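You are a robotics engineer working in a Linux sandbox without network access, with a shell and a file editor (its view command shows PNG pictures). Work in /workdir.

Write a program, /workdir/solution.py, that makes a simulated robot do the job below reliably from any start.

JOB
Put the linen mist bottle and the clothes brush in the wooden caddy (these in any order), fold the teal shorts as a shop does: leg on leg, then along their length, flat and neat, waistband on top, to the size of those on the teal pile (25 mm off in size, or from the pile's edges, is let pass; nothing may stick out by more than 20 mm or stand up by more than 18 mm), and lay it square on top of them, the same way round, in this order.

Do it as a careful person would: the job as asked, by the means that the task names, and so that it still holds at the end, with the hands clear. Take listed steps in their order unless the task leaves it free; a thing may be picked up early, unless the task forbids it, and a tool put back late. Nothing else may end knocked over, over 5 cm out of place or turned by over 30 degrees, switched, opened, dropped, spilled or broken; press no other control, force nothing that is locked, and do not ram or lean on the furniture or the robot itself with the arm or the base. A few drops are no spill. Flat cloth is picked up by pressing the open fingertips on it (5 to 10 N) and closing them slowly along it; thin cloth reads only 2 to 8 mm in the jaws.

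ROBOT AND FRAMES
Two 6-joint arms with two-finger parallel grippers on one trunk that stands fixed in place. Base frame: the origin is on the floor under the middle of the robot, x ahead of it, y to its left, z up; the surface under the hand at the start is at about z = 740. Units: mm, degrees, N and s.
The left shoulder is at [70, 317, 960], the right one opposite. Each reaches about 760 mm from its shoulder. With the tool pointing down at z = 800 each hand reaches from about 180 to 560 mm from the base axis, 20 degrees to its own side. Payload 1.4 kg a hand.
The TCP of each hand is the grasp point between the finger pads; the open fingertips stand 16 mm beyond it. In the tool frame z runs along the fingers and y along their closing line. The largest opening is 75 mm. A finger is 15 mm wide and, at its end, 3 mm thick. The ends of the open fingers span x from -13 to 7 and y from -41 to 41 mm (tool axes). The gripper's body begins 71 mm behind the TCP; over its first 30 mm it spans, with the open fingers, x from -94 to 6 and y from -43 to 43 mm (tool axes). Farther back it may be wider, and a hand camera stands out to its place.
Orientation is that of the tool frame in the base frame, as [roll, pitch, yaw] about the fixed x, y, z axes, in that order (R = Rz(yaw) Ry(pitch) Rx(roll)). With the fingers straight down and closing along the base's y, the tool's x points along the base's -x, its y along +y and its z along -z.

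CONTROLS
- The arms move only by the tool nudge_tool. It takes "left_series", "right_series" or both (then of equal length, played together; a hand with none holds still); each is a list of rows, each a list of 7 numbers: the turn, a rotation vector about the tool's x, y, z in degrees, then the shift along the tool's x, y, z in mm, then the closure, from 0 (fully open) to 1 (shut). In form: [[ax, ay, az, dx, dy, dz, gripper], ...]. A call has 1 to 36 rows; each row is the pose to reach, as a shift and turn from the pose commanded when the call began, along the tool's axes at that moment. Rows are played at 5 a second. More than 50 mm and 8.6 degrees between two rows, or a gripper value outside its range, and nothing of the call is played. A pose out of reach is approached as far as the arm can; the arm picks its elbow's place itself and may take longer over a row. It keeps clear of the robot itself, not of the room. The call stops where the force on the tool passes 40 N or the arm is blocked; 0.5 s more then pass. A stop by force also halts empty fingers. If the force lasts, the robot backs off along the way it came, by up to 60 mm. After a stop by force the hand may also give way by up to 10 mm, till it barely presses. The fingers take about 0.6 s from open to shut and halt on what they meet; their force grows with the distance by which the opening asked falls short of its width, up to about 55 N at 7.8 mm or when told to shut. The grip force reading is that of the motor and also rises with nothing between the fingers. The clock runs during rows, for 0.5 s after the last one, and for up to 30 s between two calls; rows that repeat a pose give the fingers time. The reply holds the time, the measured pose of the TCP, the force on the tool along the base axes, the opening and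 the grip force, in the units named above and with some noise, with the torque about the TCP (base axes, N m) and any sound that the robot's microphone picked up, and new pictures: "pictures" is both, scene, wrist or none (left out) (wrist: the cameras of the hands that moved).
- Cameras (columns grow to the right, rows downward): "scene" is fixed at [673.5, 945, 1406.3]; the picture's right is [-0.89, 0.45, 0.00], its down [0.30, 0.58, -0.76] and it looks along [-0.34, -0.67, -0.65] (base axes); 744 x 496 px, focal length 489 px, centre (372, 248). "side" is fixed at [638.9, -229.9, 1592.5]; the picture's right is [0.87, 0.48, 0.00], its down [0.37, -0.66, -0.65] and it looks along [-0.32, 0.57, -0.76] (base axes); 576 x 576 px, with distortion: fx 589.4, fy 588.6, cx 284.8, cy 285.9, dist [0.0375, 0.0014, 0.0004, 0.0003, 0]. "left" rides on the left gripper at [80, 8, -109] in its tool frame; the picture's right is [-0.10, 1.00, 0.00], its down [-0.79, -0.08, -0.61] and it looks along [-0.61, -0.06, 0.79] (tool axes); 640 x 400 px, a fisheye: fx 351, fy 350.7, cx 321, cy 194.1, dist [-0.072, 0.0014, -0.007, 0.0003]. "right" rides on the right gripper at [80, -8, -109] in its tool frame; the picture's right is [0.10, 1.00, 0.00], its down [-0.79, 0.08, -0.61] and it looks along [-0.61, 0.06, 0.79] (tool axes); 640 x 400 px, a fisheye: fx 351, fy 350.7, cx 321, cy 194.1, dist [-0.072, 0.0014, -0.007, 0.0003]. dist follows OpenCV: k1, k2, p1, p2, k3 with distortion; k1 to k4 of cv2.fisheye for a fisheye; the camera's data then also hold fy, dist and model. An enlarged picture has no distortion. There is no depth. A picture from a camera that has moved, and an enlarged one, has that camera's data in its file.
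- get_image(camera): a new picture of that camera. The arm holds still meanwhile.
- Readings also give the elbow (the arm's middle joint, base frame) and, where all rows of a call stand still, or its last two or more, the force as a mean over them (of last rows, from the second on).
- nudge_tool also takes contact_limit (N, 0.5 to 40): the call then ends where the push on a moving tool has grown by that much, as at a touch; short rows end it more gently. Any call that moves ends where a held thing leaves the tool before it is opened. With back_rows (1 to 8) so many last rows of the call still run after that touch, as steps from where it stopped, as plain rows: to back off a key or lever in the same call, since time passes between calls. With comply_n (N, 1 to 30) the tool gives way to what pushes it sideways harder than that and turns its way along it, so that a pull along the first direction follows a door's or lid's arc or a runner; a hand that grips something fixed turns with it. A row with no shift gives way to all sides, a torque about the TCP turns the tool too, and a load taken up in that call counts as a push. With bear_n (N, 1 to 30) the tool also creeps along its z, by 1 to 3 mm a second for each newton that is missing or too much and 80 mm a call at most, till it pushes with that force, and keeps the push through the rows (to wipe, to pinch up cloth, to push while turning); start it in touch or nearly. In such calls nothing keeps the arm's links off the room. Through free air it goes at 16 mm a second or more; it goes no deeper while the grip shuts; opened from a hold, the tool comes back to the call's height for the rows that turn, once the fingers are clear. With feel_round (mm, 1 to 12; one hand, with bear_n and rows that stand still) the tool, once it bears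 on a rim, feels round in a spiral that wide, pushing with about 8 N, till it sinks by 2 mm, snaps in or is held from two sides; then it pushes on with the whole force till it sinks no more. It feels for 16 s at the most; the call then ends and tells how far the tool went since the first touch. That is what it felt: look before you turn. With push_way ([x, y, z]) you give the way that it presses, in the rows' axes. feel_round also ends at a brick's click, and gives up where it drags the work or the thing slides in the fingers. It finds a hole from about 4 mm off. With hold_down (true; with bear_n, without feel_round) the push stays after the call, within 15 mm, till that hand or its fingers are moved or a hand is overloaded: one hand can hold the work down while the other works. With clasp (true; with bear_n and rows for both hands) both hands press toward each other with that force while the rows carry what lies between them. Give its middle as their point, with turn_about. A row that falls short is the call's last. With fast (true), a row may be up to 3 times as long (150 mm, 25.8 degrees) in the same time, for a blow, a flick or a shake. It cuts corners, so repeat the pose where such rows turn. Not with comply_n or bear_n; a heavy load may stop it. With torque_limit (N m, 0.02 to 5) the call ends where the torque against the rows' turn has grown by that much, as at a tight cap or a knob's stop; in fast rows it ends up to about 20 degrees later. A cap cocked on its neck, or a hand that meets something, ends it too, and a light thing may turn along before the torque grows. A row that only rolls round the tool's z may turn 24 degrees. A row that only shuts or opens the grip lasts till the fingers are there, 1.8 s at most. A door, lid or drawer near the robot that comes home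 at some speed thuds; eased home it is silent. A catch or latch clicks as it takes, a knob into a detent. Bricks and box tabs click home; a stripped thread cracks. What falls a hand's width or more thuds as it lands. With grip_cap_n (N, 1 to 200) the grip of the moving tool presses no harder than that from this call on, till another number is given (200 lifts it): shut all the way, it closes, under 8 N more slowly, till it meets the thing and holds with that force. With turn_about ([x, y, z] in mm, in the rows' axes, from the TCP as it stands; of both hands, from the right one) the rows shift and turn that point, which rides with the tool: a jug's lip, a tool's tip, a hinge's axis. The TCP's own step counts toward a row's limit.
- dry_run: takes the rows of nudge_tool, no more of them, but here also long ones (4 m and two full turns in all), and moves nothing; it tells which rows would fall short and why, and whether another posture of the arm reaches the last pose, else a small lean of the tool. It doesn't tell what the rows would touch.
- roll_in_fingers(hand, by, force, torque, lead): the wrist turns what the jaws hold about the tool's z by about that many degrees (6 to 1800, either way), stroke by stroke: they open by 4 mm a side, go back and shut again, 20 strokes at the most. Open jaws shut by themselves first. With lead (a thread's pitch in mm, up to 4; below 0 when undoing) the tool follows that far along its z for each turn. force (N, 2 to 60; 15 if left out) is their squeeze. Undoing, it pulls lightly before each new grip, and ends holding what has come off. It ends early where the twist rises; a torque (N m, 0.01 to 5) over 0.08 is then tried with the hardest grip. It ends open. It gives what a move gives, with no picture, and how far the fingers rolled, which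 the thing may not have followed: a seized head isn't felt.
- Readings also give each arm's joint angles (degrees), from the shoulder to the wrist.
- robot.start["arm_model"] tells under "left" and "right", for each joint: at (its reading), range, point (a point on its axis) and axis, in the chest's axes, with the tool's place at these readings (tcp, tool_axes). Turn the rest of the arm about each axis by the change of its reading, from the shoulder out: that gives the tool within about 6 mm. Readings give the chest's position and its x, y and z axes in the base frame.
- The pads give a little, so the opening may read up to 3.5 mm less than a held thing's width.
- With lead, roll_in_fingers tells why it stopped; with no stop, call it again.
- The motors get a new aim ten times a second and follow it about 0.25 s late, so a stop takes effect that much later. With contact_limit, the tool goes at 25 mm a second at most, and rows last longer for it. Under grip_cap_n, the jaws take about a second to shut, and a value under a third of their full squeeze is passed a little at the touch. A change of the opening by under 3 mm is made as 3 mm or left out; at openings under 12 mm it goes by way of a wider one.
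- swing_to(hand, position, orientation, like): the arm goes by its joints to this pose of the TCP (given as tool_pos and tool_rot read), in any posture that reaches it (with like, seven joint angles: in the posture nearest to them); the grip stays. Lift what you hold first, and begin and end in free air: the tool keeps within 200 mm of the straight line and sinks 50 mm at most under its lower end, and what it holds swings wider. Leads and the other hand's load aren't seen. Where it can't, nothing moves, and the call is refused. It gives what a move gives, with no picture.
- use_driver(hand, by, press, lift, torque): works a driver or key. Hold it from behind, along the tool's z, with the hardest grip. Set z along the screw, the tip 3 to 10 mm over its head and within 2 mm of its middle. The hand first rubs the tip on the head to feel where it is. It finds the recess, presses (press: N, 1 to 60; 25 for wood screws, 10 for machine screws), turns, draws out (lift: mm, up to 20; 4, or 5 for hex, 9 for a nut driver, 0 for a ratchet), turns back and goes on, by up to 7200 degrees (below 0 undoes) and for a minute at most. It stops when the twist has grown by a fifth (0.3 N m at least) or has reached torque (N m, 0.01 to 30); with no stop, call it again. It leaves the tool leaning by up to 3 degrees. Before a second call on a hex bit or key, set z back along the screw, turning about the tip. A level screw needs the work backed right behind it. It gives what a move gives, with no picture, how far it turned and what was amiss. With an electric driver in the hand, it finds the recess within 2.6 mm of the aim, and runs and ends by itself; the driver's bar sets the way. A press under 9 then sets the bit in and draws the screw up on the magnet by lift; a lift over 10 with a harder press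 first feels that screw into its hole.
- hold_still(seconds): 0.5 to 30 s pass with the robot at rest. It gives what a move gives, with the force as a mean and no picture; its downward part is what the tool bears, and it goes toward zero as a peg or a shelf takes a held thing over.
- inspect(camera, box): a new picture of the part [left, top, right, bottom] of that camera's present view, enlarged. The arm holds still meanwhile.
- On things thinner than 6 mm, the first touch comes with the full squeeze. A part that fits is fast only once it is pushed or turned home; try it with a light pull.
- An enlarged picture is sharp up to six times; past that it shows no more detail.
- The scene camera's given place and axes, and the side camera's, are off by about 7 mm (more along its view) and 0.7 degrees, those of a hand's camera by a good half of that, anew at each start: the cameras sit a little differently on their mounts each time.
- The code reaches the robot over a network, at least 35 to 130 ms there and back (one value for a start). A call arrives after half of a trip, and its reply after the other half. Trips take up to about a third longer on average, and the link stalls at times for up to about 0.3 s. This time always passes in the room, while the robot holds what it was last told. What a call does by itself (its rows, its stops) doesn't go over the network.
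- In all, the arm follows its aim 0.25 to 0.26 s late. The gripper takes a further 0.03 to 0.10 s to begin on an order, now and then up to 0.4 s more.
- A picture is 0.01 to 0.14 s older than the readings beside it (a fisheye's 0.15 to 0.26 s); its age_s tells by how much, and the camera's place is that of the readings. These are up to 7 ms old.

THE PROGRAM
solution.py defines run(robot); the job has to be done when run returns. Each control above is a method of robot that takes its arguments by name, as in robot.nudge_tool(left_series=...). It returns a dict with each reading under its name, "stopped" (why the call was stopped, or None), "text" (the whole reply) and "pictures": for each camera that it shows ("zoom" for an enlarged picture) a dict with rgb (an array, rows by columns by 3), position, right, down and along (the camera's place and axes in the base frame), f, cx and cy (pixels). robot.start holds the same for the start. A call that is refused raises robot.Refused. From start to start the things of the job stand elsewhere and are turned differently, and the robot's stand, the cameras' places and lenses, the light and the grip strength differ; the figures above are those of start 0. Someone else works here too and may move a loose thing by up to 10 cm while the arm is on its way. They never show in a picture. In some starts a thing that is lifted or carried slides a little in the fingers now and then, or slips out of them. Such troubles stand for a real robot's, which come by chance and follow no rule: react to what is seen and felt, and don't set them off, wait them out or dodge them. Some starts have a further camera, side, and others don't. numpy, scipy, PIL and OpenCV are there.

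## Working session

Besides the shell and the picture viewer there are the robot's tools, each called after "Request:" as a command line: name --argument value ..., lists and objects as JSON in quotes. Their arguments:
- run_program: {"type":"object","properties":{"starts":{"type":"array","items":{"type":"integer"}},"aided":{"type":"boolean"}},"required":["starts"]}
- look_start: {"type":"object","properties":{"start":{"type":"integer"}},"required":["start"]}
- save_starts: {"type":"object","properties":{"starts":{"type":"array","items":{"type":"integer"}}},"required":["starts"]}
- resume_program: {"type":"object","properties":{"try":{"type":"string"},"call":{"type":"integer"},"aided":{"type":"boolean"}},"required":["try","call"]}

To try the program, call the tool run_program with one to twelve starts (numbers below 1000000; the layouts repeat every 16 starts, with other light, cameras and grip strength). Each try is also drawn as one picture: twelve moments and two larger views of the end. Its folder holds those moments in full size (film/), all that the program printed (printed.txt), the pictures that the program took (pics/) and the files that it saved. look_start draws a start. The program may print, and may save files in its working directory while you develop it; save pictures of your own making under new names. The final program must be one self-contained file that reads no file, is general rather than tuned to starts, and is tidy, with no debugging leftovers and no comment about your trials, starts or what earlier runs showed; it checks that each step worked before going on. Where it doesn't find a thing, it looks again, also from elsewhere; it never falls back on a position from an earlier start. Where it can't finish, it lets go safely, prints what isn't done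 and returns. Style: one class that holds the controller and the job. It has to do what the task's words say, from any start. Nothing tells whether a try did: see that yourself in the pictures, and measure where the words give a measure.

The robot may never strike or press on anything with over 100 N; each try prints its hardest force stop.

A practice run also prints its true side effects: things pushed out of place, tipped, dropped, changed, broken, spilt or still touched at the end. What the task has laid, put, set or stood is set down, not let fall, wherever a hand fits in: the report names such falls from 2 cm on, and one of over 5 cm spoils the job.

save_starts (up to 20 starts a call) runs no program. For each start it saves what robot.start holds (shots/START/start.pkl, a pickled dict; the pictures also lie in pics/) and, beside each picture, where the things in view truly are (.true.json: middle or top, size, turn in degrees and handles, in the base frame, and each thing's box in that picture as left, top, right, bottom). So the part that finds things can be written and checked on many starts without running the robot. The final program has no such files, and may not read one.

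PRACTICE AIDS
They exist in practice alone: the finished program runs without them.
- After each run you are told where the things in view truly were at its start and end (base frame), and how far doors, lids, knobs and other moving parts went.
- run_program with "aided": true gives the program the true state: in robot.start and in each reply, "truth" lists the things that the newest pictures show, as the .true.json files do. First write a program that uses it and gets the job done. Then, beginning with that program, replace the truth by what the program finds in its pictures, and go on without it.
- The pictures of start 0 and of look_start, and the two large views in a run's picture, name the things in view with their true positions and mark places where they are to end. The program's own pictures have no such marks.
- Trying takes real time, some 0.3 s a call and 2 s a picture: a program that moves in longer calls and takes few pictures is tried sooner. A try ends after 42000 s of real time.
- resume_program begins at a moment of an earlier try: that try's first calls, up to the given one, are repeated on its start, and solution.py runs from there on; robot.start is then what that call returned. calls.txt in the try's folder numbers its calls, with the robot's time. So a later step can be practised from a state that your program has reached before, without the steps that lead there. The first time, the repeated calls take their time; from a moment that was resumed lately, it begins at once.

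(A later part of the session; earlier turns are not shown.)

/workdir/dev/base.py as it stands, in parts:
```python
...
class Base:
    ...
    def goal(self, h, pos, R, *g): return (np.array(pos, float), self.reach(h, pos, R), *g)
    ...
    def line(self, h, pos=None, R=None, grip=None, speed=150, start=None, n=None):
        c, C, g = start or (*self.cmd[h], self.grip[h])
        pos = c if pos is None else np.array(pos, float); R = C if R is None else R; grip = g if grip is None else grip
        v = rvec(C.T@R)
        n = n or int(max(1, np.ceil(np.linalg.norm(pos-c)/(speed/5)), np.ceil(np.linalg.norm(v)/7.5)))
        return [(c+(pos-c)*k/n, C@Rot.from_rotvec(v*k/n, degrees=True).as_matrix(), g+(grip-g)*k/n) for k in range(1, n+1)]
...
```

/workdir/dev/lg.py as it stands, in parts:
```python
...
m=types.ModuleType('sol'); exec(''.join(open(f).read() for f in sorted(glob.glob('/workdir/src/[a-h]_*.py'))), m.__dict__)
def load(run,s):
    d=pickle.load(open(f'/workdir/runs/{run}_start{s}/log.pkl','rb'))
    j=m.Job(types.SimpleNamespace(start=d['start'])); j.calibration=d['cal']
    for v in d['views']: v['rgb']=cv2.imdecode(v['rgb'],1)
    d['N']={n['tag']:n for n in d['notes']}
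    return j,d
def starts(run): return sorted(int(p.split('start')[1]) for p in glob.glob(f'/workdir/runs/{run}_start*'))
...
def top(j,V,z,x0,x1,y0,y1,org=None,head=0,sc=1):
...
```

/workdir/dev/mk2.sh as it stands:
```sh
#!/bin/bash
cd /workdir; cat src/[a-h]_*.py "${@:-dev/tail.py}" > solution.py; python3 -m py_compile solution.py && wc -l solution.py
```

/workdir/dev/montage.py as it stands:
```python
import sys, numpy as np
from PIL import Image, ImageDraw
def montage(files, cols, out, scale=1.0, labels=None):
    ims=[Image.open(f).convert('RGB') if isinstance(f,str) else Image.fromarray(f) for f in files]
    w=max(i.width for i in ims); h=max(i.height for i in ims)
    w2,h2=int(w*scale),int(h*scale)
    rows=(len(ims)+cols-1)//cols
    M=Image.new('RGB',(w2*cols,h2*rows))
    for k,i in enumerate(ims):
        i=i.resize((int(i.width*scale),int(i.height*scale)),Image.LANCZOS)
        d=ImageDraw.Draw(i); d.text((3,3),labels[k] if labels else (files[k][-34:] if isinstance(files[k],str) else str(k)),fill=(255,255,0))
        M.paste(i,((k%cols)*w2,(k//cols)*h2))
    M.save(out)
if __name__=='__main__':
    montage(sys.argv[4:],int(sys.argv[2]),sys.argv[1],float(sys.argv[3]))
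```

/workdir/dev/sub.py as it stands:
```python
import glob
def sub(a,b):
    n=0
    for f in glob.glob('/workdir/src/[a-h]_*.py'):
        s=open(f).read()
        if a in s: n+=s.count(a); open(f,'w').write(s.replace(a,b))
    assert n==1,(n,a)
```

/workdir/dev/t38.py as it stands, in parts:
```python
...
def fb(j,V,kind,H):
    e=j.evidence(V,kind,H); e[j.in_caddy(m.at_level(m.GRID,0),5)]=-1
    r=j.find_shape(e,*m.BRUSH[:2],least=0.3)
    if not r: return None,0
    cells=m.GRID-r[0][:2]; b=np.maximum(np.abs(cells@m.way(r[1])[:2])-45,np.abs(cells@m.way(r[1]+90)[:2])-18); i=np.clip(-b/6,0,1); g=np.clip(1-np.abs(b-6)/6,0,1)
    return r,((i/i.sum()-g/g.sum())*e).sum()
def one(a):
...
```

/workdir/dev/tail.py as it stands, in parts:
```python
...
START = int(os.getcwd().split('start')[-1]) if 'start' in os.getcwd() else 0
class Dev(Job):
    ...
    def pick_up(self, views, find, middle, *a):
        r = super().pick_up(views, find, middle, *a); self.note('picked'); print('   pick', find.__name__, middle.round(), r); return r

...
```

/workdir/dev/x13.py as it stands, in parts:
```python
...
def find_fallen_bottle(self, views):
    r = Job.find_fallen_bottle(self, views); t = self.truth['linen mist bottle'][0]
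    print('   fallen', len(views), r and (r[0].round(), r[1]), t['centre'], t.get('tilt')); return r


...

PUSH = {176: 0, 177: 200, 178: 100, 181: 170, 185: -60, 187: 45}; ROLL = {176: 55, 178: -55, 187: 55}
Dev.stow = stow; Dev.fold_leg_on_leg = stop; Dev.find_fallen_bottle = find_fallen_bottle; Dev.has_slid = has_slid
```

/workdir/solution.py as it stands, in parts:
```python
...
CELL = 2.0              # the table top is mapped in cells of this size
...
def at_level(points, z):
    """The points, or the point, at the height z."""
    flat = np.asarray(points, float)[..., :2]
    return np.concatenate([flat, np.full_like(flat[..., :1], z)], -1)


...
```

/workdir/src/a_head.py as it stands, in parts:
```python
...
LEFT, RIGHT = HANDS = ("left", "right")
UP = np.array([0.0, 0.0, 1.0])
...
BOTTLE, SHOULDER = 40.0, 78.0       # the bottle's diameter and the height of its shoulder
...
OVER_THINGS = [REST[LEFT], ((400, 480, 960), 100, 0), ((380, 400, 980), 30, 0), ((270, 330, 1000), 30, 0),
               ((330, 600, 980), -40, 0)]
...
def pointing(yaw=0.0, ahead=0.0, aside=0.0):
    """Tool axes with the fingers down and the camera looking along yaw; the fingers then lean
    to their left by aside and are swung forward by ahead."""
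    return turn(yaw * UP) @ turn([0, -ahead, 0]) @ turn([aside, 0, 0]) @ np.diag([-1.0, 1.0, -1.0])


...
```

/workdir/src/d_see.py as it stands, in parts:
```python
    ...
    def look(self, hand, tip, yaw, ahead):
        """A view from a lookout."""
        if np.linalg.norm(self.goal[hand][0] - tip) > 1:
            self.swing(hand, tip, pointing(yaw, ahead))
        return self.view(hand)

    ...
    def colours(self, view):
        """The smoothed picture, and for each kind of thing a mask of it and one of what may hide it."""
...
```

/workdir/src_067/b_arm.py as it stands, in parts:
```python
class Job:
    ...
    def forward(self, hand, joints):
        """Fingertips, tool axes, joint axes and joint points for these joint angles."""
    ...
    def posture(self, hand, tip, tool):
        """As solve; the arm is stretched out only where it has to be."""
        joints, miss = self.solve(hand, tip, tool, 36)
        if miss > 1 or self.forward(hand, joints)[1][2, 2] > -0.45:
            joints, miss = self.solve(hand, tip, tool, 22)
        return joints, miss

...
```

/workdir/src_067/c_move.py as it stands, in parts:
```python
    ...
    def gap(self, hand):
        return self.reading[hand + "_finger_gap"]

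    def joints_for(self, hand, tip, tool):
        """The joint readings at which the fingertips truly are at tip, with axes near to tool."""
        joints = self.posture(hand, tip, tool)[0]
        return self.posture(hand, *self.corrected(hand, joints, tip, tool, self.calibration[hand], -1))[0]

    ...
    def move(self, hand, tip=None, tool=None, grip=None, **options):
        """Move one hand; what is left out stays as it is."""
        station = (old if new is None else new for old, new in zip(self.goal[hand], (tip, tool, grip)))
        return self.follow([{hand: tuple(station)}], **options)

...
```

```bash
cd /workdir; for s in 176 185 187; do echo == $s; grep -E "fallen|STOP|SHORT|REFUSED|pick |slid|lower|Stopped" runs/068_start$s/log.txt | sed 's/array//; s/np.float64//' | cut -c1-120 | head -14; done; cd dev; cat > t36.py <<'E'
from lg import *
ims=[];lab=[]
for s in (185,187):
    j,d=load('068',s); n=[n for n in d['notes'] if n['tag']=='picked'][-1]
    V=[v for v in d['views'][:n['views']] if v['hand']=='left']
    for v in (V[-6],V[-5],V[-1]):
        im=v['rgb'].copy(); mk=j.colours(v)['bottle'][0]
        cv2.drawContours(im,cv2.findContours(mk.astype(np.uint8),cv2.RETR_LIST,cv2.CHAIN_APPROX_NONE)[0],-1,(255,0,0),1)
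        ims.append(im); lab.append(f"{s} {v['call']}")
montage(ims,3,'m2.png',0.75,lab)
E
python3 t36.py
```

```text
== 176
   pick find_bottle [346. 446. 812.] False
   fallen 5 (([428., 434.,   0.]), (-12.0)) [426.0, 434.0, 760.0] 90
   fallen 1 (([434., 432.,   0.]), (-12.0)) [426.0, 434.0, 760.0] 90
   fallen 6 (([428., 434.,   0.]), (-12.0)) [426.0, 434.0, 760.0] 90
   pick find_fallen_bottle [428. 434. 764.] True
   fallen 5 (([427., 433.,   0.]), (-69.0)) [427.0, 437.0, 760.0] 90
   fallen 1 (([413., 469.,   0.]), (-249.0)) [427.0, 437.0, 760.0] 90
   fallen 6 (([427., 433.,   0.]), (-69.0)) [427.0, 437.0, 760.0] 90
   pick find_fallen_bottle [427. 433. 764.] False
   fallen 5 (([427., 433.,   0.]), (-69.0)) [427.0, 437.0, 760.0] 90
   fallen 1 (([425., 441.,   0.]), (111.0)) [427.0, 437.0, 760.0] 90
   fallen 6 (([427., 433.,   0.]), (-69.0)) [427.0, 437.0, 760.0] 90
   pick find_fallen_bottle [427. 433. 764.] True
   slid False
== 185
   pick find_bottle [370. 444. 812.] False
   fallen 5 (([437., 401.,   0.]), (-56.99999999999999)) [434.0, 405.0, 761.0] 90
   fallen 1 (([437., 397.,   0.]), (-57.00000000000001)) [434.0, 405.0, 761.0] 90
   fallen 6 (([437., 401.,   0.]), (-57.00000000000001)) [434.0, 405.0, 761.0] 90
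   pick find_fallen_bottle [437. 401. 764.] True
   fallen 5 (([437., 403.,   0.]), (-75.0)) [435.0, 406.0, 760.0] 90
   fallen 1 (([430., 413.,   0.]), (-72.0)) [435.0, 406.0, 760.0] 90
   fallen 6 (([436., 403.,   0.]), (-72.0)) [435.0, 406.0, 760.0] 90
   pick find_fallen_bottle [437. 403. 764.] True
   fallen 5 (([436., 403.,   0.]), (-72.0)) [435.0, 405.0, 760.0] 90
   fallen 1 (([436., 399.,   0.]), (-72.0)) [435.0, 405.0, 760.0] 90
   fallen 6 (([436., 403.,   0.]), (-72.0)) [435.0, 405.0, 760.0] 90
   pick find_fallen_bottle [436. 403. 764.] True
   fallen 5 (([437., 401.,   0.]), (-75.0)) [435.0, 404.0, 761.0] 89
== 187
   pick find_bottle [366. 472. 812.] False
   fallen 5 (([425., 520.,   0.]), (63.0)) [426.0, 515.0, 760.0] 90
   fallen 1 (([424., 524.,   0.]), (66.0)) [426.0, 515.0, 760.0] 90
   fallen 6 (([424., 520.,   0.]), (66.0)) [426.0, 515.0, 760.0] 90
   pick find_fallen_bottle [425. 520. 764.] True
   fallen 5 (([423., 521.,   0.]), (123.0)) [428.0, 518.0, 760.0] 90
   fallen 1 (([427., 509.,   0.]), (123.0)) [428.0, 518.0, 760.0] 90
   fallen 6 (([423., 521.,   0.]), (123.0)) [428.0, 518.0, 760.0] 90
   pick find_fallen_bottle [423. 521. 764.] True
   fallen 5 (([423., 519.,   0.]), (123.0)) [427.0, 517.0, 760.0] 90
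   fallen 1 (([425., 509.,   0.]), (123.0)) [427.0, 517.0, 760.0] 90
   fallen 6 (([421., 521.,   0.]), (123.0)) [427.0, 517.0, 760.0] 90
   pick find_fallen_bottle [423. 519. 764.] True
   fallen 5 (([419., 521.,   0.]), (123.0)) [425.0, 516.0, 760.0] 90
```

View /workdir/dev/m2.png

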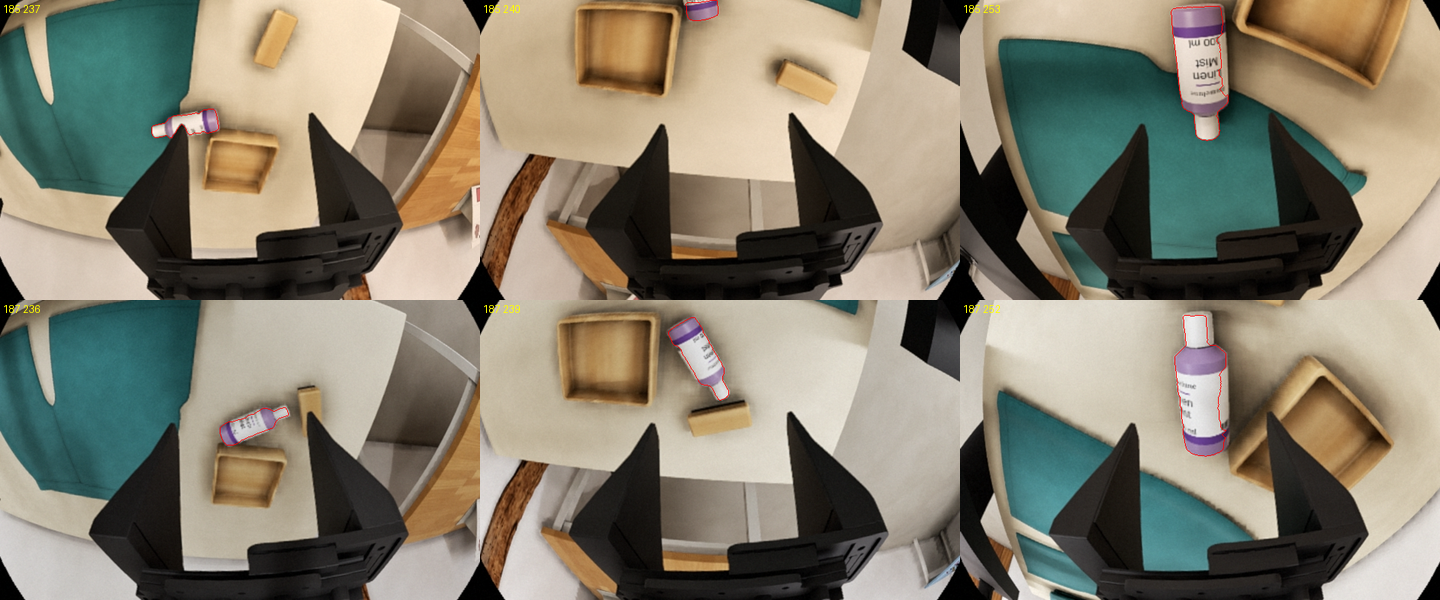

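```bash
cd /workdir/dev; python3 - <<'E'
from sub import sub
sub("reached = self.forward(LEFT, self.joints_for(LEFT, middle, leaning))[1]","reached = self.forward(LEFT, self.posture(LEFT, middle, leaning)[0])[1]")
sub('''        views = [self.look(LEFT, *lookout) for lookout in OVER_THINGS]
        found = self.find_fallen_bottle(views)
''','''        def find(more):     # a view from close by does not show both its ends
            return self.find_fallen_bottle(views + more)

        views = [self.look(LEFT, *lookout) for lookout in OVER_THINGS]
        found = find([])
''')
sub("self.pick_up(views, self.find_fallen_bottle, middle, leaning, BOTTLE)","self.pick_up([], find, middle, leaning, BOTTLE)")
sub("self.pick_up(views, self.find_fallen_bottle, middle, pointing(yaw), BOTTLE)","self.pick_up([], find, middle, pointing(yaw), BOTTLE)")
E
grep -E "fallen|MOVED.*brush|pick |slid|lower" ../runs/068_start178/log.txt | cut -c1-110; grep -E "MOVED.*brush|pick find_br|slid|lower" ../runs/068_start176/log.txt | cut -c1-110
python3 - <<'E'
s=open('x13.py').read()
s=s[:s.index('PUSH = {')]+'''def pick_up(self, views, find, *a):
    if START in MISS and not self.missed:
        self.missed = True; return False
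    return old_pick(self, views, find, *a)


def view(self, hand):
    v = old_view(self, hand)
    if START in SINK and hand == LEFT and 20 < self.gap(LEFT) < 45 and self.stage == 'picked':
        self.stage = 'sunk'; tip = self.goal[LEFT][0]
        self.move(LEFT, grip=0.35); self.move(LEFT, tip + UP * SINK[START][int(tip[2] < 780)], speed=60); self.move(LEFT, grip=1); print('   regripped', self.gap(LEFT))
    return v


MISS = {179, 183, 190}; SINK = {179: (25, 12), 183: (12, 7), 190: (7, 14)}
PUSH = {185: -60, 187: 45, 188: -130, 182: 10}; ROLL = {187: 55, 185: -62, 188: 75}
old_pick = Dev.pick_up; Dev.pick_up = pick_up; Dev.missed = False; old_view = Dev.view; Dev.view = view
Dev.stow = stow; Dev.fold_leg_on_leg = stop; Dev.find_fallen_bottle = find_fallen_bottle; Dev.has_slid = has_slid
'''
open('x13.py','w').write(s)
E
cd ..; dev/mk2.sh dev/tail.py dev/x13.py
```

```text
   pick find_bottle [284. 498. 812.] True
   slid False
   lower -0.4 37.1
   pick find_brush [398. 532. 761.] True
  MOVED 120 clothes brush [393. 528. 754.] [391. 526. 800.] 33.0 0
   slid False
  MOVED 125 clothes brush [391. 527. 800.] [578. 481. 806.] -4.0 0
   lower 2.9 35.5
  MOVED 131 clothes brush [578. 481. 806.] [579. 480. 760.] -4.0 0
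   slid False
   lower 4.5 38.0
  MOVED 189 clothes brush [378. 565. 754.] [374. 559. 758.] -21.0 90
   pick find_brush [376. 560. 761.] True
  MOVED 209 clothes brush [375. 562. 758.] [374. 560. 804.] -20.0 90
   slid True
  MOVED 214 clothes brush [374. 560. 804.] [585. 470. 838.] 12.0 90
   lower 2.9 27.6
  MOVED 220 clothes brush [585. 470. 838.] [586. 470. 764.] 12.0 90
1267 solution.py
```

Request:
run_program --starts '[179,182,183,185,187,188,190]' --aided true

```text
start 179: the program ran to its end; ended at 200 s after 185 calls; force stops 0; side effects: none; picture: runs/069_start179/film.png
truly, at the start (base frame, mm): linen mist bottle middle [280.0, 467.0, 799.0], turned -96.0 degrees; wooden caddy top [535.0, 512.0, 746.0], turned -124.0 degrees; clothes brush middle [284.0, 559.0, 754.0], turned 7.0 degrees; teal shorts middle [458.0, 100.0, 743.0], its own corners (two of the hem, then the upper outer ends) [[220.0, 417.0, 746.0], [220.0, -217.0, 746.0], [700.0, -98.0, 747.0], [699.0, 295.0, 751.0]], the middle of its top edge [700.0, 100.0, 742.0], 100% lying open; wooden caddy middle [535.0, 512.0, 757.0], turned -124.0 degrees
truly, at the end (base frame, mm): linen mist bottle middle [576.0, 512.0, 805.0], turned -112.0 degrees; wooden caddy top [537.0, 514.0, 746.0], turned -124.0 degrees; clothes brush middle [499.0, 530.0, 760.0], turned 57.0 degrees; teal shorts middle [458.0, 100.0, 743.0], its own corners (two of the hem, then the upper outer ends) [[220.0, 417.0, 746.0], [220.0, -217.0, 746.0], [700.0, -98.0, 747.0], [699.0, 295.0, 751.0]], the middle of its top edge [700.0, 100.0, 742.0], 100% lying open; wooden caddy middle [537.0, 514.0, 757.0], turned -124.0 degrees; folded teal shorts middle [581.0, -428.0, 764.0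], turned -83.0 degrees; folded teal shorts middle [577.0, -437.0, 748.0], turned -86.0 degrees

start 182: the program ran to its end; ended at 239 s after 208 calls; force stops 0; side effects: none; picture: runs/069_start182/film.png
truly, at the start (base frame, mm): linen mist bottle middle [367.0, 472.0, 799.0], turned -84.0 degrees; wooden caddy top [576.0, 516.0, 746.0], turned -61.0 degrees; clothes brush middle [351.0, 554.0, 754.0], turned -26.0 degrees; teal shorts middle [458.0, 100.0, 743.0], its own corners (two of the hem, then the upper outer ends) [[220.0, 417.0, 746.0], [220.0, -217.0, 746.0], [700.0, -98.0, 747.0], [699.0, 295.0, 751.0]], the middle of its top edge [700.0, 100.0, 742.0], 100% lying open; wooden caddy middle [576.0, 516.0, 757.0], turned -61.0 degrees
truly, at the end (base frame, mm): linen mist bottle middle [606.0, 558.0, 805.0], turned -10.0 degrees; wooden caddy top [580.0, 517.0, 746.0], turned -62.0 degrees; clothes brush middle [586.0, 488.0, 760.0], turned 28.0 degrees; teal shorts middle [458.0, 100.0, 743.0], its own corners (two of the hem, then the upper outer ends) [[220.0, 417.0, 746.0], [220.0, -217.0, 746.0], [700.0, -98.0, 747.0], [699.0, 295.0, 751.0]], the middle of its top edge [700.0, 100.0, 742.0], 100% lying open; folded teal shorts middle [537.0, -400.0, 764.0], turned -88.0 degrees; folded teal shorts middle [531.0, -414.0, 748.0], turned -91.0 degrees; wooden caddy middle [580.0, 517.0, 757.0], turned -62.0 degrees

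start 183: the program ran to its end; ended at 188 s after 175 calls; force stops 0; side effects: none; picture: runs/069_start183/film.png
truly, at the start (base frame, mm): linen mist bottle middle [301.0, 455.0, 799.0], turned -109.0 degrees; wooden caddy top [526.0, 516.0, 746.0], turned -63.0 degrees; clothes brush middle [266.0, 544.0, 754.0], turned -46.0 degrees; teal shorts middle [458.0, 100.0, 743.0], its own corners (two of the hem, then the upper outer ends) [[220.0, 417.0, 746.0], [220.0, -217.0, 746.0], [700.0, -98.0, 747.0], [699.0, 295.0, 751.0]], the middle of its top edge [700.0, 100.0, 742.0], 100% lying open; wooden caddy middle [526.0, 516.0, 757.0], turned -63.0 degrees
truly, at the end (base frame, mm): linen mist bottle middle [547.0, 557.0, 805.0], turned -114.0 degrees; wooden caddy top [527.0, 515.0, 746.0], turned -63.0 degrees; clothes brush middle [533.0, 487.0, 760.0], turned 27.0 degrees; teal shorts middle [458.0, 100.0, 743.0], its own corners (two of the hem, then the upper outer ends) [[220.0, 417.0, 746.0], [220.0, -217.0, 746.0], [700.0, -98.0, 747.0], [699.0, 295.0, 751.0]], the middle of its top edge [700.0, 100.0, 742.0], 100% lying open; folded teal shorts middle [429.0, -401.0, 764.0], turned -99.0 degrees; folded teal shorts middle [423.0, -404.0, 748.0], turned -102.0 degrees; wooden caddy middle [527.0, 515.0, 757.0], turned -63.0 degrees

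start 185: the program ran to its end; ended at 208 s after 184 calls; force stops 0; side effects: none; picture: runs/069_start185/film.png
truly, at the start (base frame, mm): linen mist bottle middle [380.0, 464.0, 799.0], turned -88.0 degrees; wooden caddy top [541.0, 495.0, 746.0], turned -97.0 degrees; clothes brush middle [281.0, 529.0, 754.0], turned -15.0 degrees; teal shorts middle [458.0, 100.0, 743.0], its own corners (two of the hem, then the upper outer ends) [[220.0, 417.0, 746.0], [220.0, -217.0, 746.0], [700.0, -98.0, 747.0], [699.0, 295.0, 751.0]], the middle of its top edge [700.0, 100.0, 742.0], 100% lying open
truly, at the end (base frame, mm): linen mist bottle middle [582.0, 512.0, 805.0], turned -14.0 degrees; wooden caddy top [540.0, 491.0, 746.0], turned -96.0 degrees; clothes brush middle [527.0, 462.0, 760.0], turned -5.0 degrees; teal shorts middle [458.0, 100.0, 742.0], its own corners (two of the hem, then the upper outer ends) [[220.0, 418.0, 744.0], [220.0, -218.0, 744.0], [700.0, -99.0, 745.0], [699.0, 295.0, 750.0]], the middle of its top edge [700.0, 100.0, 742.0], 100% lying open; folded teal shorts middle [457.0, -409.0, 764.0], turned -78.0 degrees; folded teal shorts middle [455.0, -415.0, 748.0], turned -81.0 degrees; wooden caddy middle [540.0, 491.0, 757.0], turned -96.0 degrees

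start 187: the program ran to its end; ended at 370 s after 321 calls; force stops 0; side effects: none; picture: runs/069_start187/film.png
truly, at the start (base frame, mm): linen mist bottle middle [393.0, 449.0, 799.0], turned -67.0 degrees; wooden caddy top [559.0, 512.0, 746.0], turned -94.0 degrees; clothes brush middle [393.0, 604.0, 754.0], turned 18.0 degrees; teal shorts middle [458.0, 100.0, 743.0], its own corners (two of the hem, then the upper outer ends) [[220.0, 417.0, 746.0], [220.0, -217.0, 746.0], [700.0, -98.0, 747.0], [699.0, 295.0, 751.0]], the middle of its top edge [700.0, 100.0, 742.0], 100% lying open
truly, at the end (base frame, mm): linen mist bottle middle [597.0, 539.0, 805.0], turned -99.0 degrees; wooden caddy top [560.0, 512.0, 746.0], turned -94.0 degrees; clothes brush middle [442.0, 707.0, 758.0], turned 23.0 degrees; teal shorts middle [458.0, 100.0, 743.0], its own corners (two of the hem, then the upper outer ends) [[220.0, 417.0, 746.0], [220.0, -217.0, 746.0], [700.0, -98.0, 747.0], [699.0, 295.0, 751.0]], the middle of its top edge [700.0, 100.0, 742.0], 100% lying open; folded teal shorts middle [428.0, -436.0, 764.0], turned -91.0 degrees; folded teal shorts middle [420.0, -448.0, 748.0], turned -94.0 degrees; wooden caddy middle [560.0, 512.0, 757.0], turned -94.0 degrees

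start 188: the program ran to its end; ended at 245 s after 216 calls; force stops 0; side effects: none; picture: runs/069_start188/film.png
truly, at the start (base frame, mm): linen mist bottle middle [367.0, 458.0, 799.0], turned -115.0 degrees; wooden caddy top [535.0, 533.0, 746.0], turned -56.0 degrees; clothes brush middle [363.0, 571.0, 754.0], turned -24.0 degrees; teal shorts middle [458.0, 100.0, 743.0], its own corners (two of the hem, then the upper outer ends) [[220.0, 417.0, 746.0], [220.0, -217.0, 746.0], [700.0, -98.0, 747.0], [699.0, 295.0, 751.0]], the middle of its top edge [700.0, 100.0, 742.0], 100% lying open; wooden caddy middle [535.0, 533.0, 757.0], turned -56.0 degrees
truly, at the end (base frame, mm): linen mist bottle middle [550.0, 571.0, 805.0], turned 35.0 degrees; wooden caddy top [536.0, 531.0, 746.0], turned -55.0 degrees; clothes brush middle [546.0, 501.0, 760.0], turned 34.0 degrees; teal shorts middle [458.0, 100.0, 742.0], its own corners (two of the hem, then the upper outer ends) [[220.0, 418.0, 744.0], [220.0, -218.0, 744.0], [700.0, -99.0, 745.0], [699.0, 295.0, 749.0]], the middle of its top edge [700.0, 100.0, 742.0], 100% lying open; folded teal shorts middle [528.0, -382.0, 764.0], turned -83.0 degrees; folded teal shorts middle [523.0, -391.0, 748.0], turned -86.0 degrees; wooden caddy middle [536.0, 531.0, 757.0], turned -55.0 degrees

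start 190: the program ran to its end; ended at 184 s after 174 calls; force stops 0; side effects: none; picture: runs/069_start190/film.png
truly, at the start (base frame, mm): linen mist bottle middle [365.0, 466.0, 799.0], turned -116.0 degrees; wooden caddy top [563.0, 515.0, 746.0], turned -88.0 degrees; clothes brush middle [352.0, 582.0, 754.0], turned 23.0 degrees; teal shorts middle [458.0, 100.0, 743.0], its own corners (two of the hem, then the upper outer ends) [[220.0, 417.0, 746.0], [220.0, -217.0, 746.0], [700.0, -98.0, 747.0], [699.0, 295.0, 751.0]], the middle of its top edge [700.0, 100.0, 742.0], 100% lying open; wooden caddy middle [563.0, 515.0, 757.0], turned -88.0 degrees
truly, at the end (base frame, mm): linen mist bottle middle [600.0, 540.0, 805.0], turned -122.0 degrees; wooden caddy top [563.0, 513.0, 746.0], turned -89.0 degrees; clothes brush middle [564.0, 485.0, 760.0], turned 0.0 degrees; teal shorts middle [458.0, 100.0, 743.0], its own corners (two of the hem, then the upper outer ends) [[220.0, 417.0, 746.0], [220.0, -217.0, 746.0], [700.0, -98.0, 747.0], [699.0, 295.0, 751.0]], the middle of its top edge [700.0, 100.0, 742.0], 100% lying open; folded teal shorts middle [564.0, -398.0, 764.0], turned -108.0 degrees; folded teal shorts middle [564.0, -397.0, 748.0], turned -110.0 degrees; wooden caddy middle [563.0, 513.0, 757.0], turned -89.0 degrees
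```

```bash
cd /workdir; for s in 179 183 190 182 188; do echo -n "$s: "; grep -E "STOP|SHORT|REFUSED|slid|lower" runs/069_start$s/log.txt | cut -c1-50 | tr -d '\n'; echo; done; sed -n '/rolled/,$p' runs/069_start187/log.txt | grep -E "MOVED|STOP|SHORT|REFUSED|pick |slid|lower|Stopped" | cut -c1-110; cd dev;  cat > t36.py <<'E'
from lg import *
ims=[];lab=[]
j,d=load('069',187); n=[n for n in d['notes'] if n['tag']=='rolled'][-1]
V=[v for v in d['views'][n['views']:] if v['hand']=='left']
for v in V[2:8]:
    im=v['rgb'].copy(); mk=j.colours(v)['brush'][0]
    cv2.drawContours(im,cv2.findContours(mk.astype(np.uint8),cv2.RETR_LIST,cv2.CHAIN_APPROX_NONE)[0],-1,(255,0,0),1)
    ims.append(im); lab.append(f"{v['call']}")
montage(ims,3,'m2.png',0.6,lab)
E
python3 t36.py
```

```text
179:    slid True  STOP 99 sunk stopped in row 4 (left hand): the f  STOP 100 sunk stopped in row 2 (left hand): the    lower 65.1 37.8   slid True  STOP 109 sunk stopped in row 14 (left hand): the  STOP 110 sunk stopped in row 3 (left hand): the    lower 27.1 37.8   slid True  STOP 154 sunk stopped in row 16 (left hand): the  STOP 155 sunk stopped in row 4 (left hand): the    lower 15.8 35.3
183:    slid True  STOP 99 sunk stopped in row 8 (left hand): the f  STOP 100 sunk stopped in row 9 (left hand): the   STOP 101 sunk stopped in row 3 (left hand): the    lower 16.1 38.1   slid True   lower 6.8 35.4
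190:    slid True   lower 6.7 37.5   slid True  STOP 143 sunk stopped in row 16 (left hand): the   lower 11.1 35.3
182:    slid False   lower 0.7 37.7   slid False   lower 2.1 35.4
188:    slid False   lower 2.2 37.8   slid False   lower 3.1 35.5
  MOVED 160 clothes brush [393. 604. 754.] [382. 637. 758.] 22.0 90
  MOVED 176 clothes brush [382. 637. 758.] [442. 707. 758.] 23.0 90
   pick find_brush [384. 634. 761.] False
Stopped: the brush is not in the caddy. Not done: the bottle and the brush put in the caddy; the shorts folded
```

View /workdir/dev/m2.png

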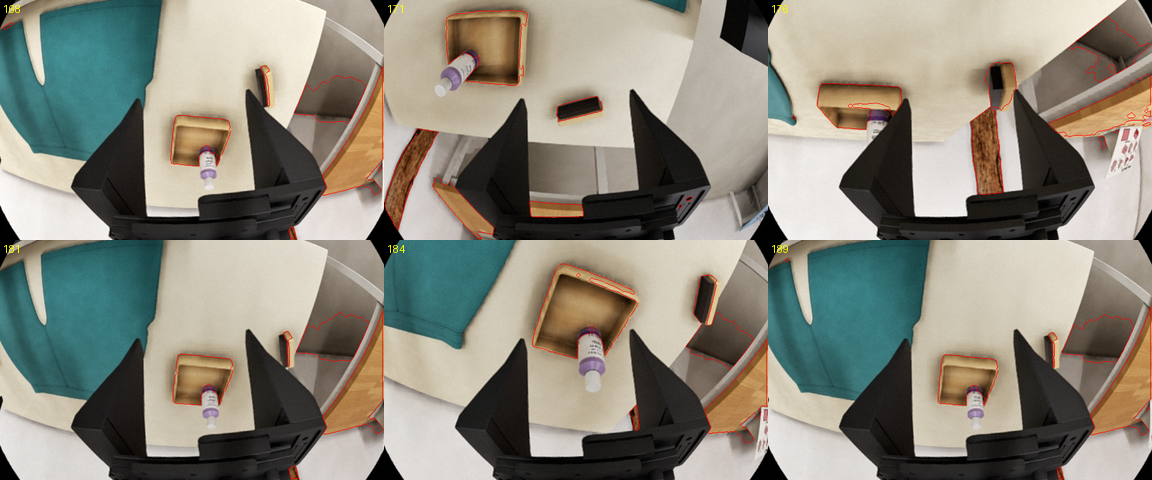

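```bash
cd /workdir/dev;  cat > t36.py <<'E'
from lg import *
ims=[];lab=[]
for run,s in (('069',187),('067',146),('067',129),('067',8009)):
    j,d=load(run,s); V=[v for v in d['views'] if v['hand']=='left' and v['read'][0][1]>560 and v['read'][0][2]>950][-1:]+[v for v in d['views'] if v['hand']=='left' and abs(v['read'][0][1]-480)<25 and v['read'][0][0]>370 and v['read'][0][2]>940][-1:]
    im=top(j,V,740,100,1000,500,900,sc=0.6)
    for y in (700,750,800): cv2.line(im,(int((900-y)*.6),0),(int((900-y)*.6),999),(255,0,0),1)
    for x in (180,840): cv2.line(im,(0,int((1000-x)*.6)),(999,int((1000-x)*.6)),(255,0,0),1)
    ims.append(im); lab.append(str(s))
montage(ims,4,'m2.png',1,lab)
E
python3 t36.py
```

```text
(no output)
```

View /workdir/dev/m2.png

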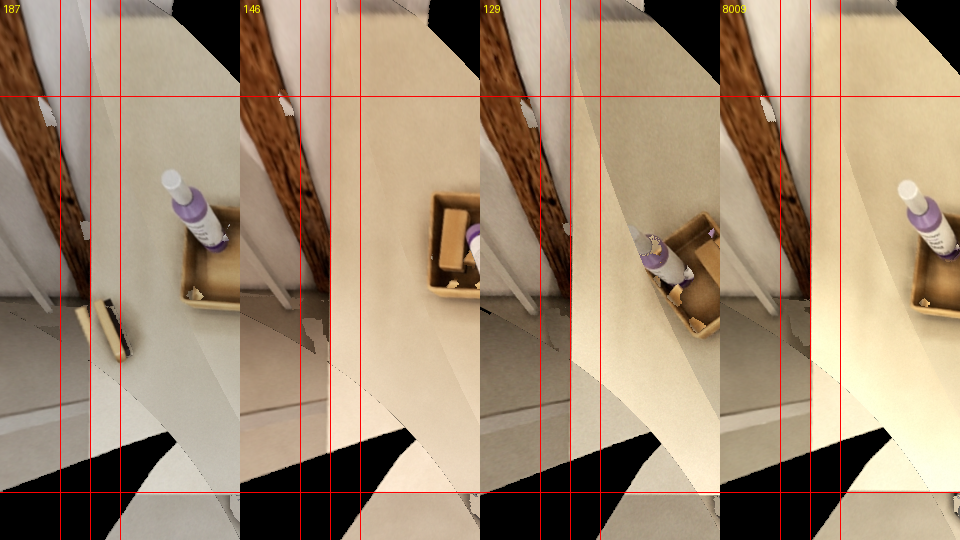

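```bash
cd /workdir/dev; python3 - <<'E'
from sub import sub
sub("-700:700:CELL","-750:750:CELL")
E
cat > t39.py <<'E'
exec(open('t38.py').read().split('def one')[0])
def one(a):
    cv2.setNumThreads(1); run,s=a; j,d=load(run,s)
    last=[n for n in d['notes'] if n['tag'] in('set','picked')][-1]; c=last['truth']['wooden caddy'][0]; j.caddy=(m.at_level(c.get('centre',c.get('top')),0),c['yaw']+90)
    A=[v for v in d['views'][last['views']:] if v['hand']=='left'][2:7]
    return f'{s}: '+' '.join(f"{fb(j,V,'brush',(744,766))[1]:.1f}" for V in [[v] for v in A]+[A])
with Pool(2) as p: print(' | '.join(p.map(one,[(r,s) for r in sys.argv[1:] for s in starts(r)])))
E
python3 t39.py 069 067; cd ..; cat src/[a-h]_*.py > solution.py; awk 'length>120' solution.py; python3 -m pyflakes solution.py 2>&1 | head; wc -l solution.py; diff <(cat src_065/[a-h]_*.py) solution.py | grep -c .; sed -n '/def has_slid/,/---- the shorts/p' solution.py
```

```text
179: 0.6 0.6 0.6 0.6 0.6 0.7 | 182: 0.6 1.7 0.6 0.6 0.6 0.6 | 183: 0.6 0.6 0.7 0.8 0.6 0.7 | 185: 0.7 0.6 0.6 0.6 0.7 0.6 | 187: 0.6 0.7 1.5 0.7 1.1 1.1 | 188: 0.6 1.8 0.7 0.8 0.6 0.6 | 190: 0.8 0.6 0.6 0.6 0.6 0.6 | 128: 1.9 1.9 2.0 0.8 2.0 1.9 | 129: 0.6 0.6 0.8 0.8 0.6 0.6 | 131: 0.6 0.6 0.6 0.7 0.6 0.6 | 142: 0.7 1.6 0.6 0.8 0.6 0.7 | 146: 0.6 0.6 0.7 0.6 0.6 0.6 | 151: 0.6 0.6 0.6 0.7 0.6 0.8 | 153: 0.8 0.6 0.6 0.7 0.7 0.4 | 163: 0.6 0.6 0.6 0.8 0.6 0.6 | 174: 0.8 0.6 0.6 0.6 0.6 0.6 | 5003: 0.7 0.6 0.6 0.7 0.7 0.6 | 8009: 0.7 0.6 0.6 0.8 0.8 0.8 | 12012: 0.6 1.7 0.7 0.8 0.6 0.6
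python3.13: No module named pyflakes
1076 solution.py
181
    def has_slid(self, gripped):
        """Tells whether the strip of picture between the fingers has changed since an earlier view."""
        now = self.view(LEFT)
        column, row = self.project(now, self.pose(LEFT)[0]).astype(int)
        strips = (view["rgb"][:row + 40, column - 20:column + 20].mean(1, np.float32) for view in (gripped, now))
        old, new = (ndimage.gaussian_filter1d(strip, 3, axis=0, order=1) for strip in strips)
        return cv2.matchTemplate(new[-130:], old[-120:], cv2.TM_CCORR_NORMED).max() < 0.7

    def set_down(self, height, lean, width):
        """Carry the held thing to its room in the caddy and set it down. Tells whether it left
        the fingers there."""
        def held():
            return self.gap(LEFT) > width - SLIMMER

        gripped, clear, sunk, inward = self.view(LEFT), CADDY[2] + 14, 0, 0
        for _ in range(5):
            here, hold, _ = self.goal[LEFT]
            self.move(LEFT, at_level(here, height + clear + sunk + TIP * hold[2, 2]), speed=120)
            sunk = 28 if self.has_slid(gripped) else 0      # a thing that hangs lower is carried higher
            self.caddy_moved()
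            place, yaw = self.room()
            tool = pointing(yaw, lean)
            tip = at_level(place + inward * way(azimuth(self.caddy[0] - place)), height) + TIP * tool[:, 2]
            above = tip + (clear + sunk) * UP
            path = [(at_level(here, above[2]), hold, 1), (above, tool, 1)]
            if self.bottle is not None and np.linalg.norm((above - here)[:2]) > 25:
                # The brush comes up its lane from behind, so as to keep clear of the bottle.
                path.insert(1, (above - 110 * way(yaw), tool, 1))
            if held() and (not self.follow([{LEFT: pose} for pose in path], speed=150) or self.caddy_moved()):
                continue
            if not held() or self.lower(tip) < 20 + 0.6 * sunk:
                break
            inward += 8
        arrived = self.in_caddy(self.goal[LEFT][0])
        self.let_go(1 - (width + 10) / OPENING)
        return arrived

    def right_bottle(self):
        """If the bottle has fallen over, stand it in the caddy; where the hand cannot lean towards
        its foot for that, first turn it crosswise to the arm. Tells whether it had fallen."""
        def find(more):     # a view from close by does not show both its ends
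            return self.find_fallen_bottle(views + more)

        views = [self.look(LEFT, *lookout) for lookout in OVER_THINGS]
        found = find([])
        if not found:
            return False
        middle, bearing = at_level(found[0], TABLE + BOTTLE / 2 + 4), self.bearing(found[0])
        leaning, yaw = pointing(found[1], -26), nearest_heading(found[1], bearing, 180)
        reached = self.forward(LEFT, self.posture(LEFT, middle, leaning)[0])[1]
        if np.linalg.norm(turn_vector(leaning.T @ reached)) < 4:
            if self.pick_up([], find, middle, leaning, BOTTLE):
                self.set_down(TABLE + 62, 58, BOTTLE)
        elif self.pick_up([], find, middle, pointing(yaw), BOTTLE):
            tip, crosswise = self.goal[LEFT][0], bearing + np.copysign(90, yaw - bearing)
            self.follow([{LEFT: (tip + height * UP, pointing(now), 1)}
                         for height, now in ((45, yaw), (45, crosswise), (2, crosswise))], speed=100)
            self.let_go(0)
        return True

    def stow(self, thing, find, height, width):
        """Put a thing in the caddy; it is held at this height, where it has this width."""
        put = False
        for attempt in range(7):
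            self.seek_caddy()
            if thing == "bottle" and self.bottle is not None:
                return
            if thing == "bottle" and attempt and self.right_bottle():
                continue
            views = self.seek(find)
            found = find(views)
            if found:
                middle = at_level(found[0], height)
                yaw, lean = self.hold_for(thing, middle, found[1])
                put = (self.pick_up(views, find, middle, pointing(yaw, lean), width)
                       and self.set_down(height, lean, width))
            elif put and thing == "brush":
                return
        raise RuntimeError(f"the {thing} is not in the caddy")

    # ---- the shorts ----
```

```bash
cd /workdir/dev; cat > t36.py <<'E'
exec(open('t38.py').read().split('def one')[0])
ims=[];lab=[]
for run,s,k in (('069',188,1),('067',142,1),('069',187,1),('069',187,4)):
    j,d=load(run,s)
    last=[n for n in d['notes'] if n['tag'] in('set','picked')][-1]; c=last['truth']['wooden caddy'][0]; j.caddy=(m.at_level(c.get('centre',c.get('top')),0),c['yaw']+90)
    v=[v for v in d['views'][last['views']:] if v['hand']=='left'][2+k]; print(s,fb(j,[v],'brush',(744,766)),j.caddy)
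    im=v['rgb'].copy(); mk,hd=j.colours(v)['brush']; im[hd]=im[hd]//2+np.array([0,0,100],'u1')
    cv2.drawContours(im,cv2.findContours(mk.astype(np.uint8),cv2.RETR_LIST,cv2.CHAIN_APPROX_NONE)[0],-1,(255,0,0),1)
    ims.append(im); lab.append(f"{s}")
montage(ims,2,'m2.png',0.8,lab)
E
python3 t36.py
```

```text
188 ((array([796., 746.,   0.]), 0), np.float64(1.7895782366499284)) (array([535., 533.,   0.]), 34.0)
142 ((array([794., 748.,   0.]), 0), np.float64(1.5918059302417706)) (array([563., 515.,   0.]), 2.0)
187 ((array([440., 704.,   0.]), 24), np.float64(0.6655641876732503)) (array([560., 512.,   0.]), -4.0)
187 ((array([442., 704.,   0.]), 27), np.float64(1.0697661260802378)) (array([560., 512.,   0.]), -4.0)
```

View /workdir/dev/m2.png

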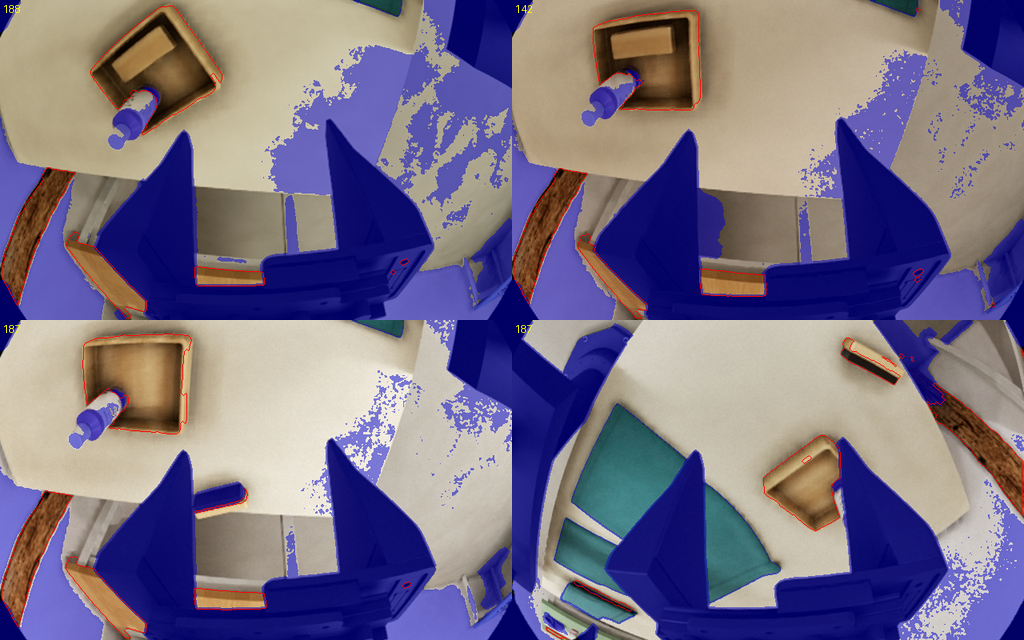

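```bash
cd /workdir/dev; python3 - <<'E'
from sub import sub
sub("-750:750:CELL","-740:740:CELL")
E
sed -i 's/((i\/i.sum()-g\/g.sum())\*e).sum()/((i\/630-g\/450)*e).sum()/' t38.py; python3 t39.py 069 067 061
```

```text
179: 0.6 0.6 0.6 0.6 0.6 0.7 | 182: 0.6 0.6 0.6 0.6 0.6 0.6 | 183: 0.6 0.6 0.7 0.8 0.6 0.6 | 185: 0.7 0.6 0.6 0.6 0.7 0.6 | 187: 0.6 0.6 1.4 0.7 1.0 1.1 | 188: 0.6 0.6 0.8 0.8 0.6 0.6 | 190: 0.8 0.6 0.6 0.6 0.6 0.6 | 128: 1.9 1.9 2.0 0.8 2.0 1.9 | 129: 0.6 0.6 0.7 0.8 0.6 0.6 | 131: 0.6 0.6 0.6 0.7 0.6 0.6 | 142: 0.7 0.6 0.6 0.8 0.6 0.8 | 146: 0.6 0.6 0.7 0.6 0.6 0.6 | 151: 0.6 0.6 0.6 0.7 0.6 0.5 | 153: 0.8 0.6 0.6 0.7 0.7 0.4 | 163: 0.6 0.6 0.6 0.8 0.6 0.6 | 174: 0.8 0.6 0.6 0.6 0.6 0.6 | 5003: 0.7 0.6 0.6 0.7 0.7 0.6 | 8009: 0.8 0.6 0.6 0.8 0.8 0.8 | 12012: 0.6 0.5 0.7 0.8 0.6 0.6 | 96: 0.6 0.6 0.6 0.8 0.8 0.6 | 97: 0.6 0.6 0.7 0.6 0.6 0.6 | 98: 0.7 0.6 0.6 0.7 0.6 0.6 | 99: 1.4 0.6 1.9 0.8 1.4 1.4 | 100: 0.8 0.6 0.7 0.8 0.6 0.6 | 101: 0.6 0.6 0.7 0.6 0.8 0.6 | 102: 0.6 0.6 0.6 0.6 0.6 0.6 | 103: 0.7 0.6 0.7 0.8 0.6 0.6 | 107: 0.6 0.6 0.6 0.6 0.7 0.5 | 109: 0.8 0.6 0.6 0.8 0.8 0.6 | 110: 0.6 0.6 0.6 0.6 0.6 0.6 | 111: 0.7 0.6 0.6 0.7 0.6 0.7
```

```bash
cd /workdir; cat src/[a-h]_*.py > solution.py; python3 -m py_compile solution.py; awk 'length>120' solution.py; rm -rf src_070; cp -r src src_070; wc -l solution.py
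```

```text
1076 solution.py
```

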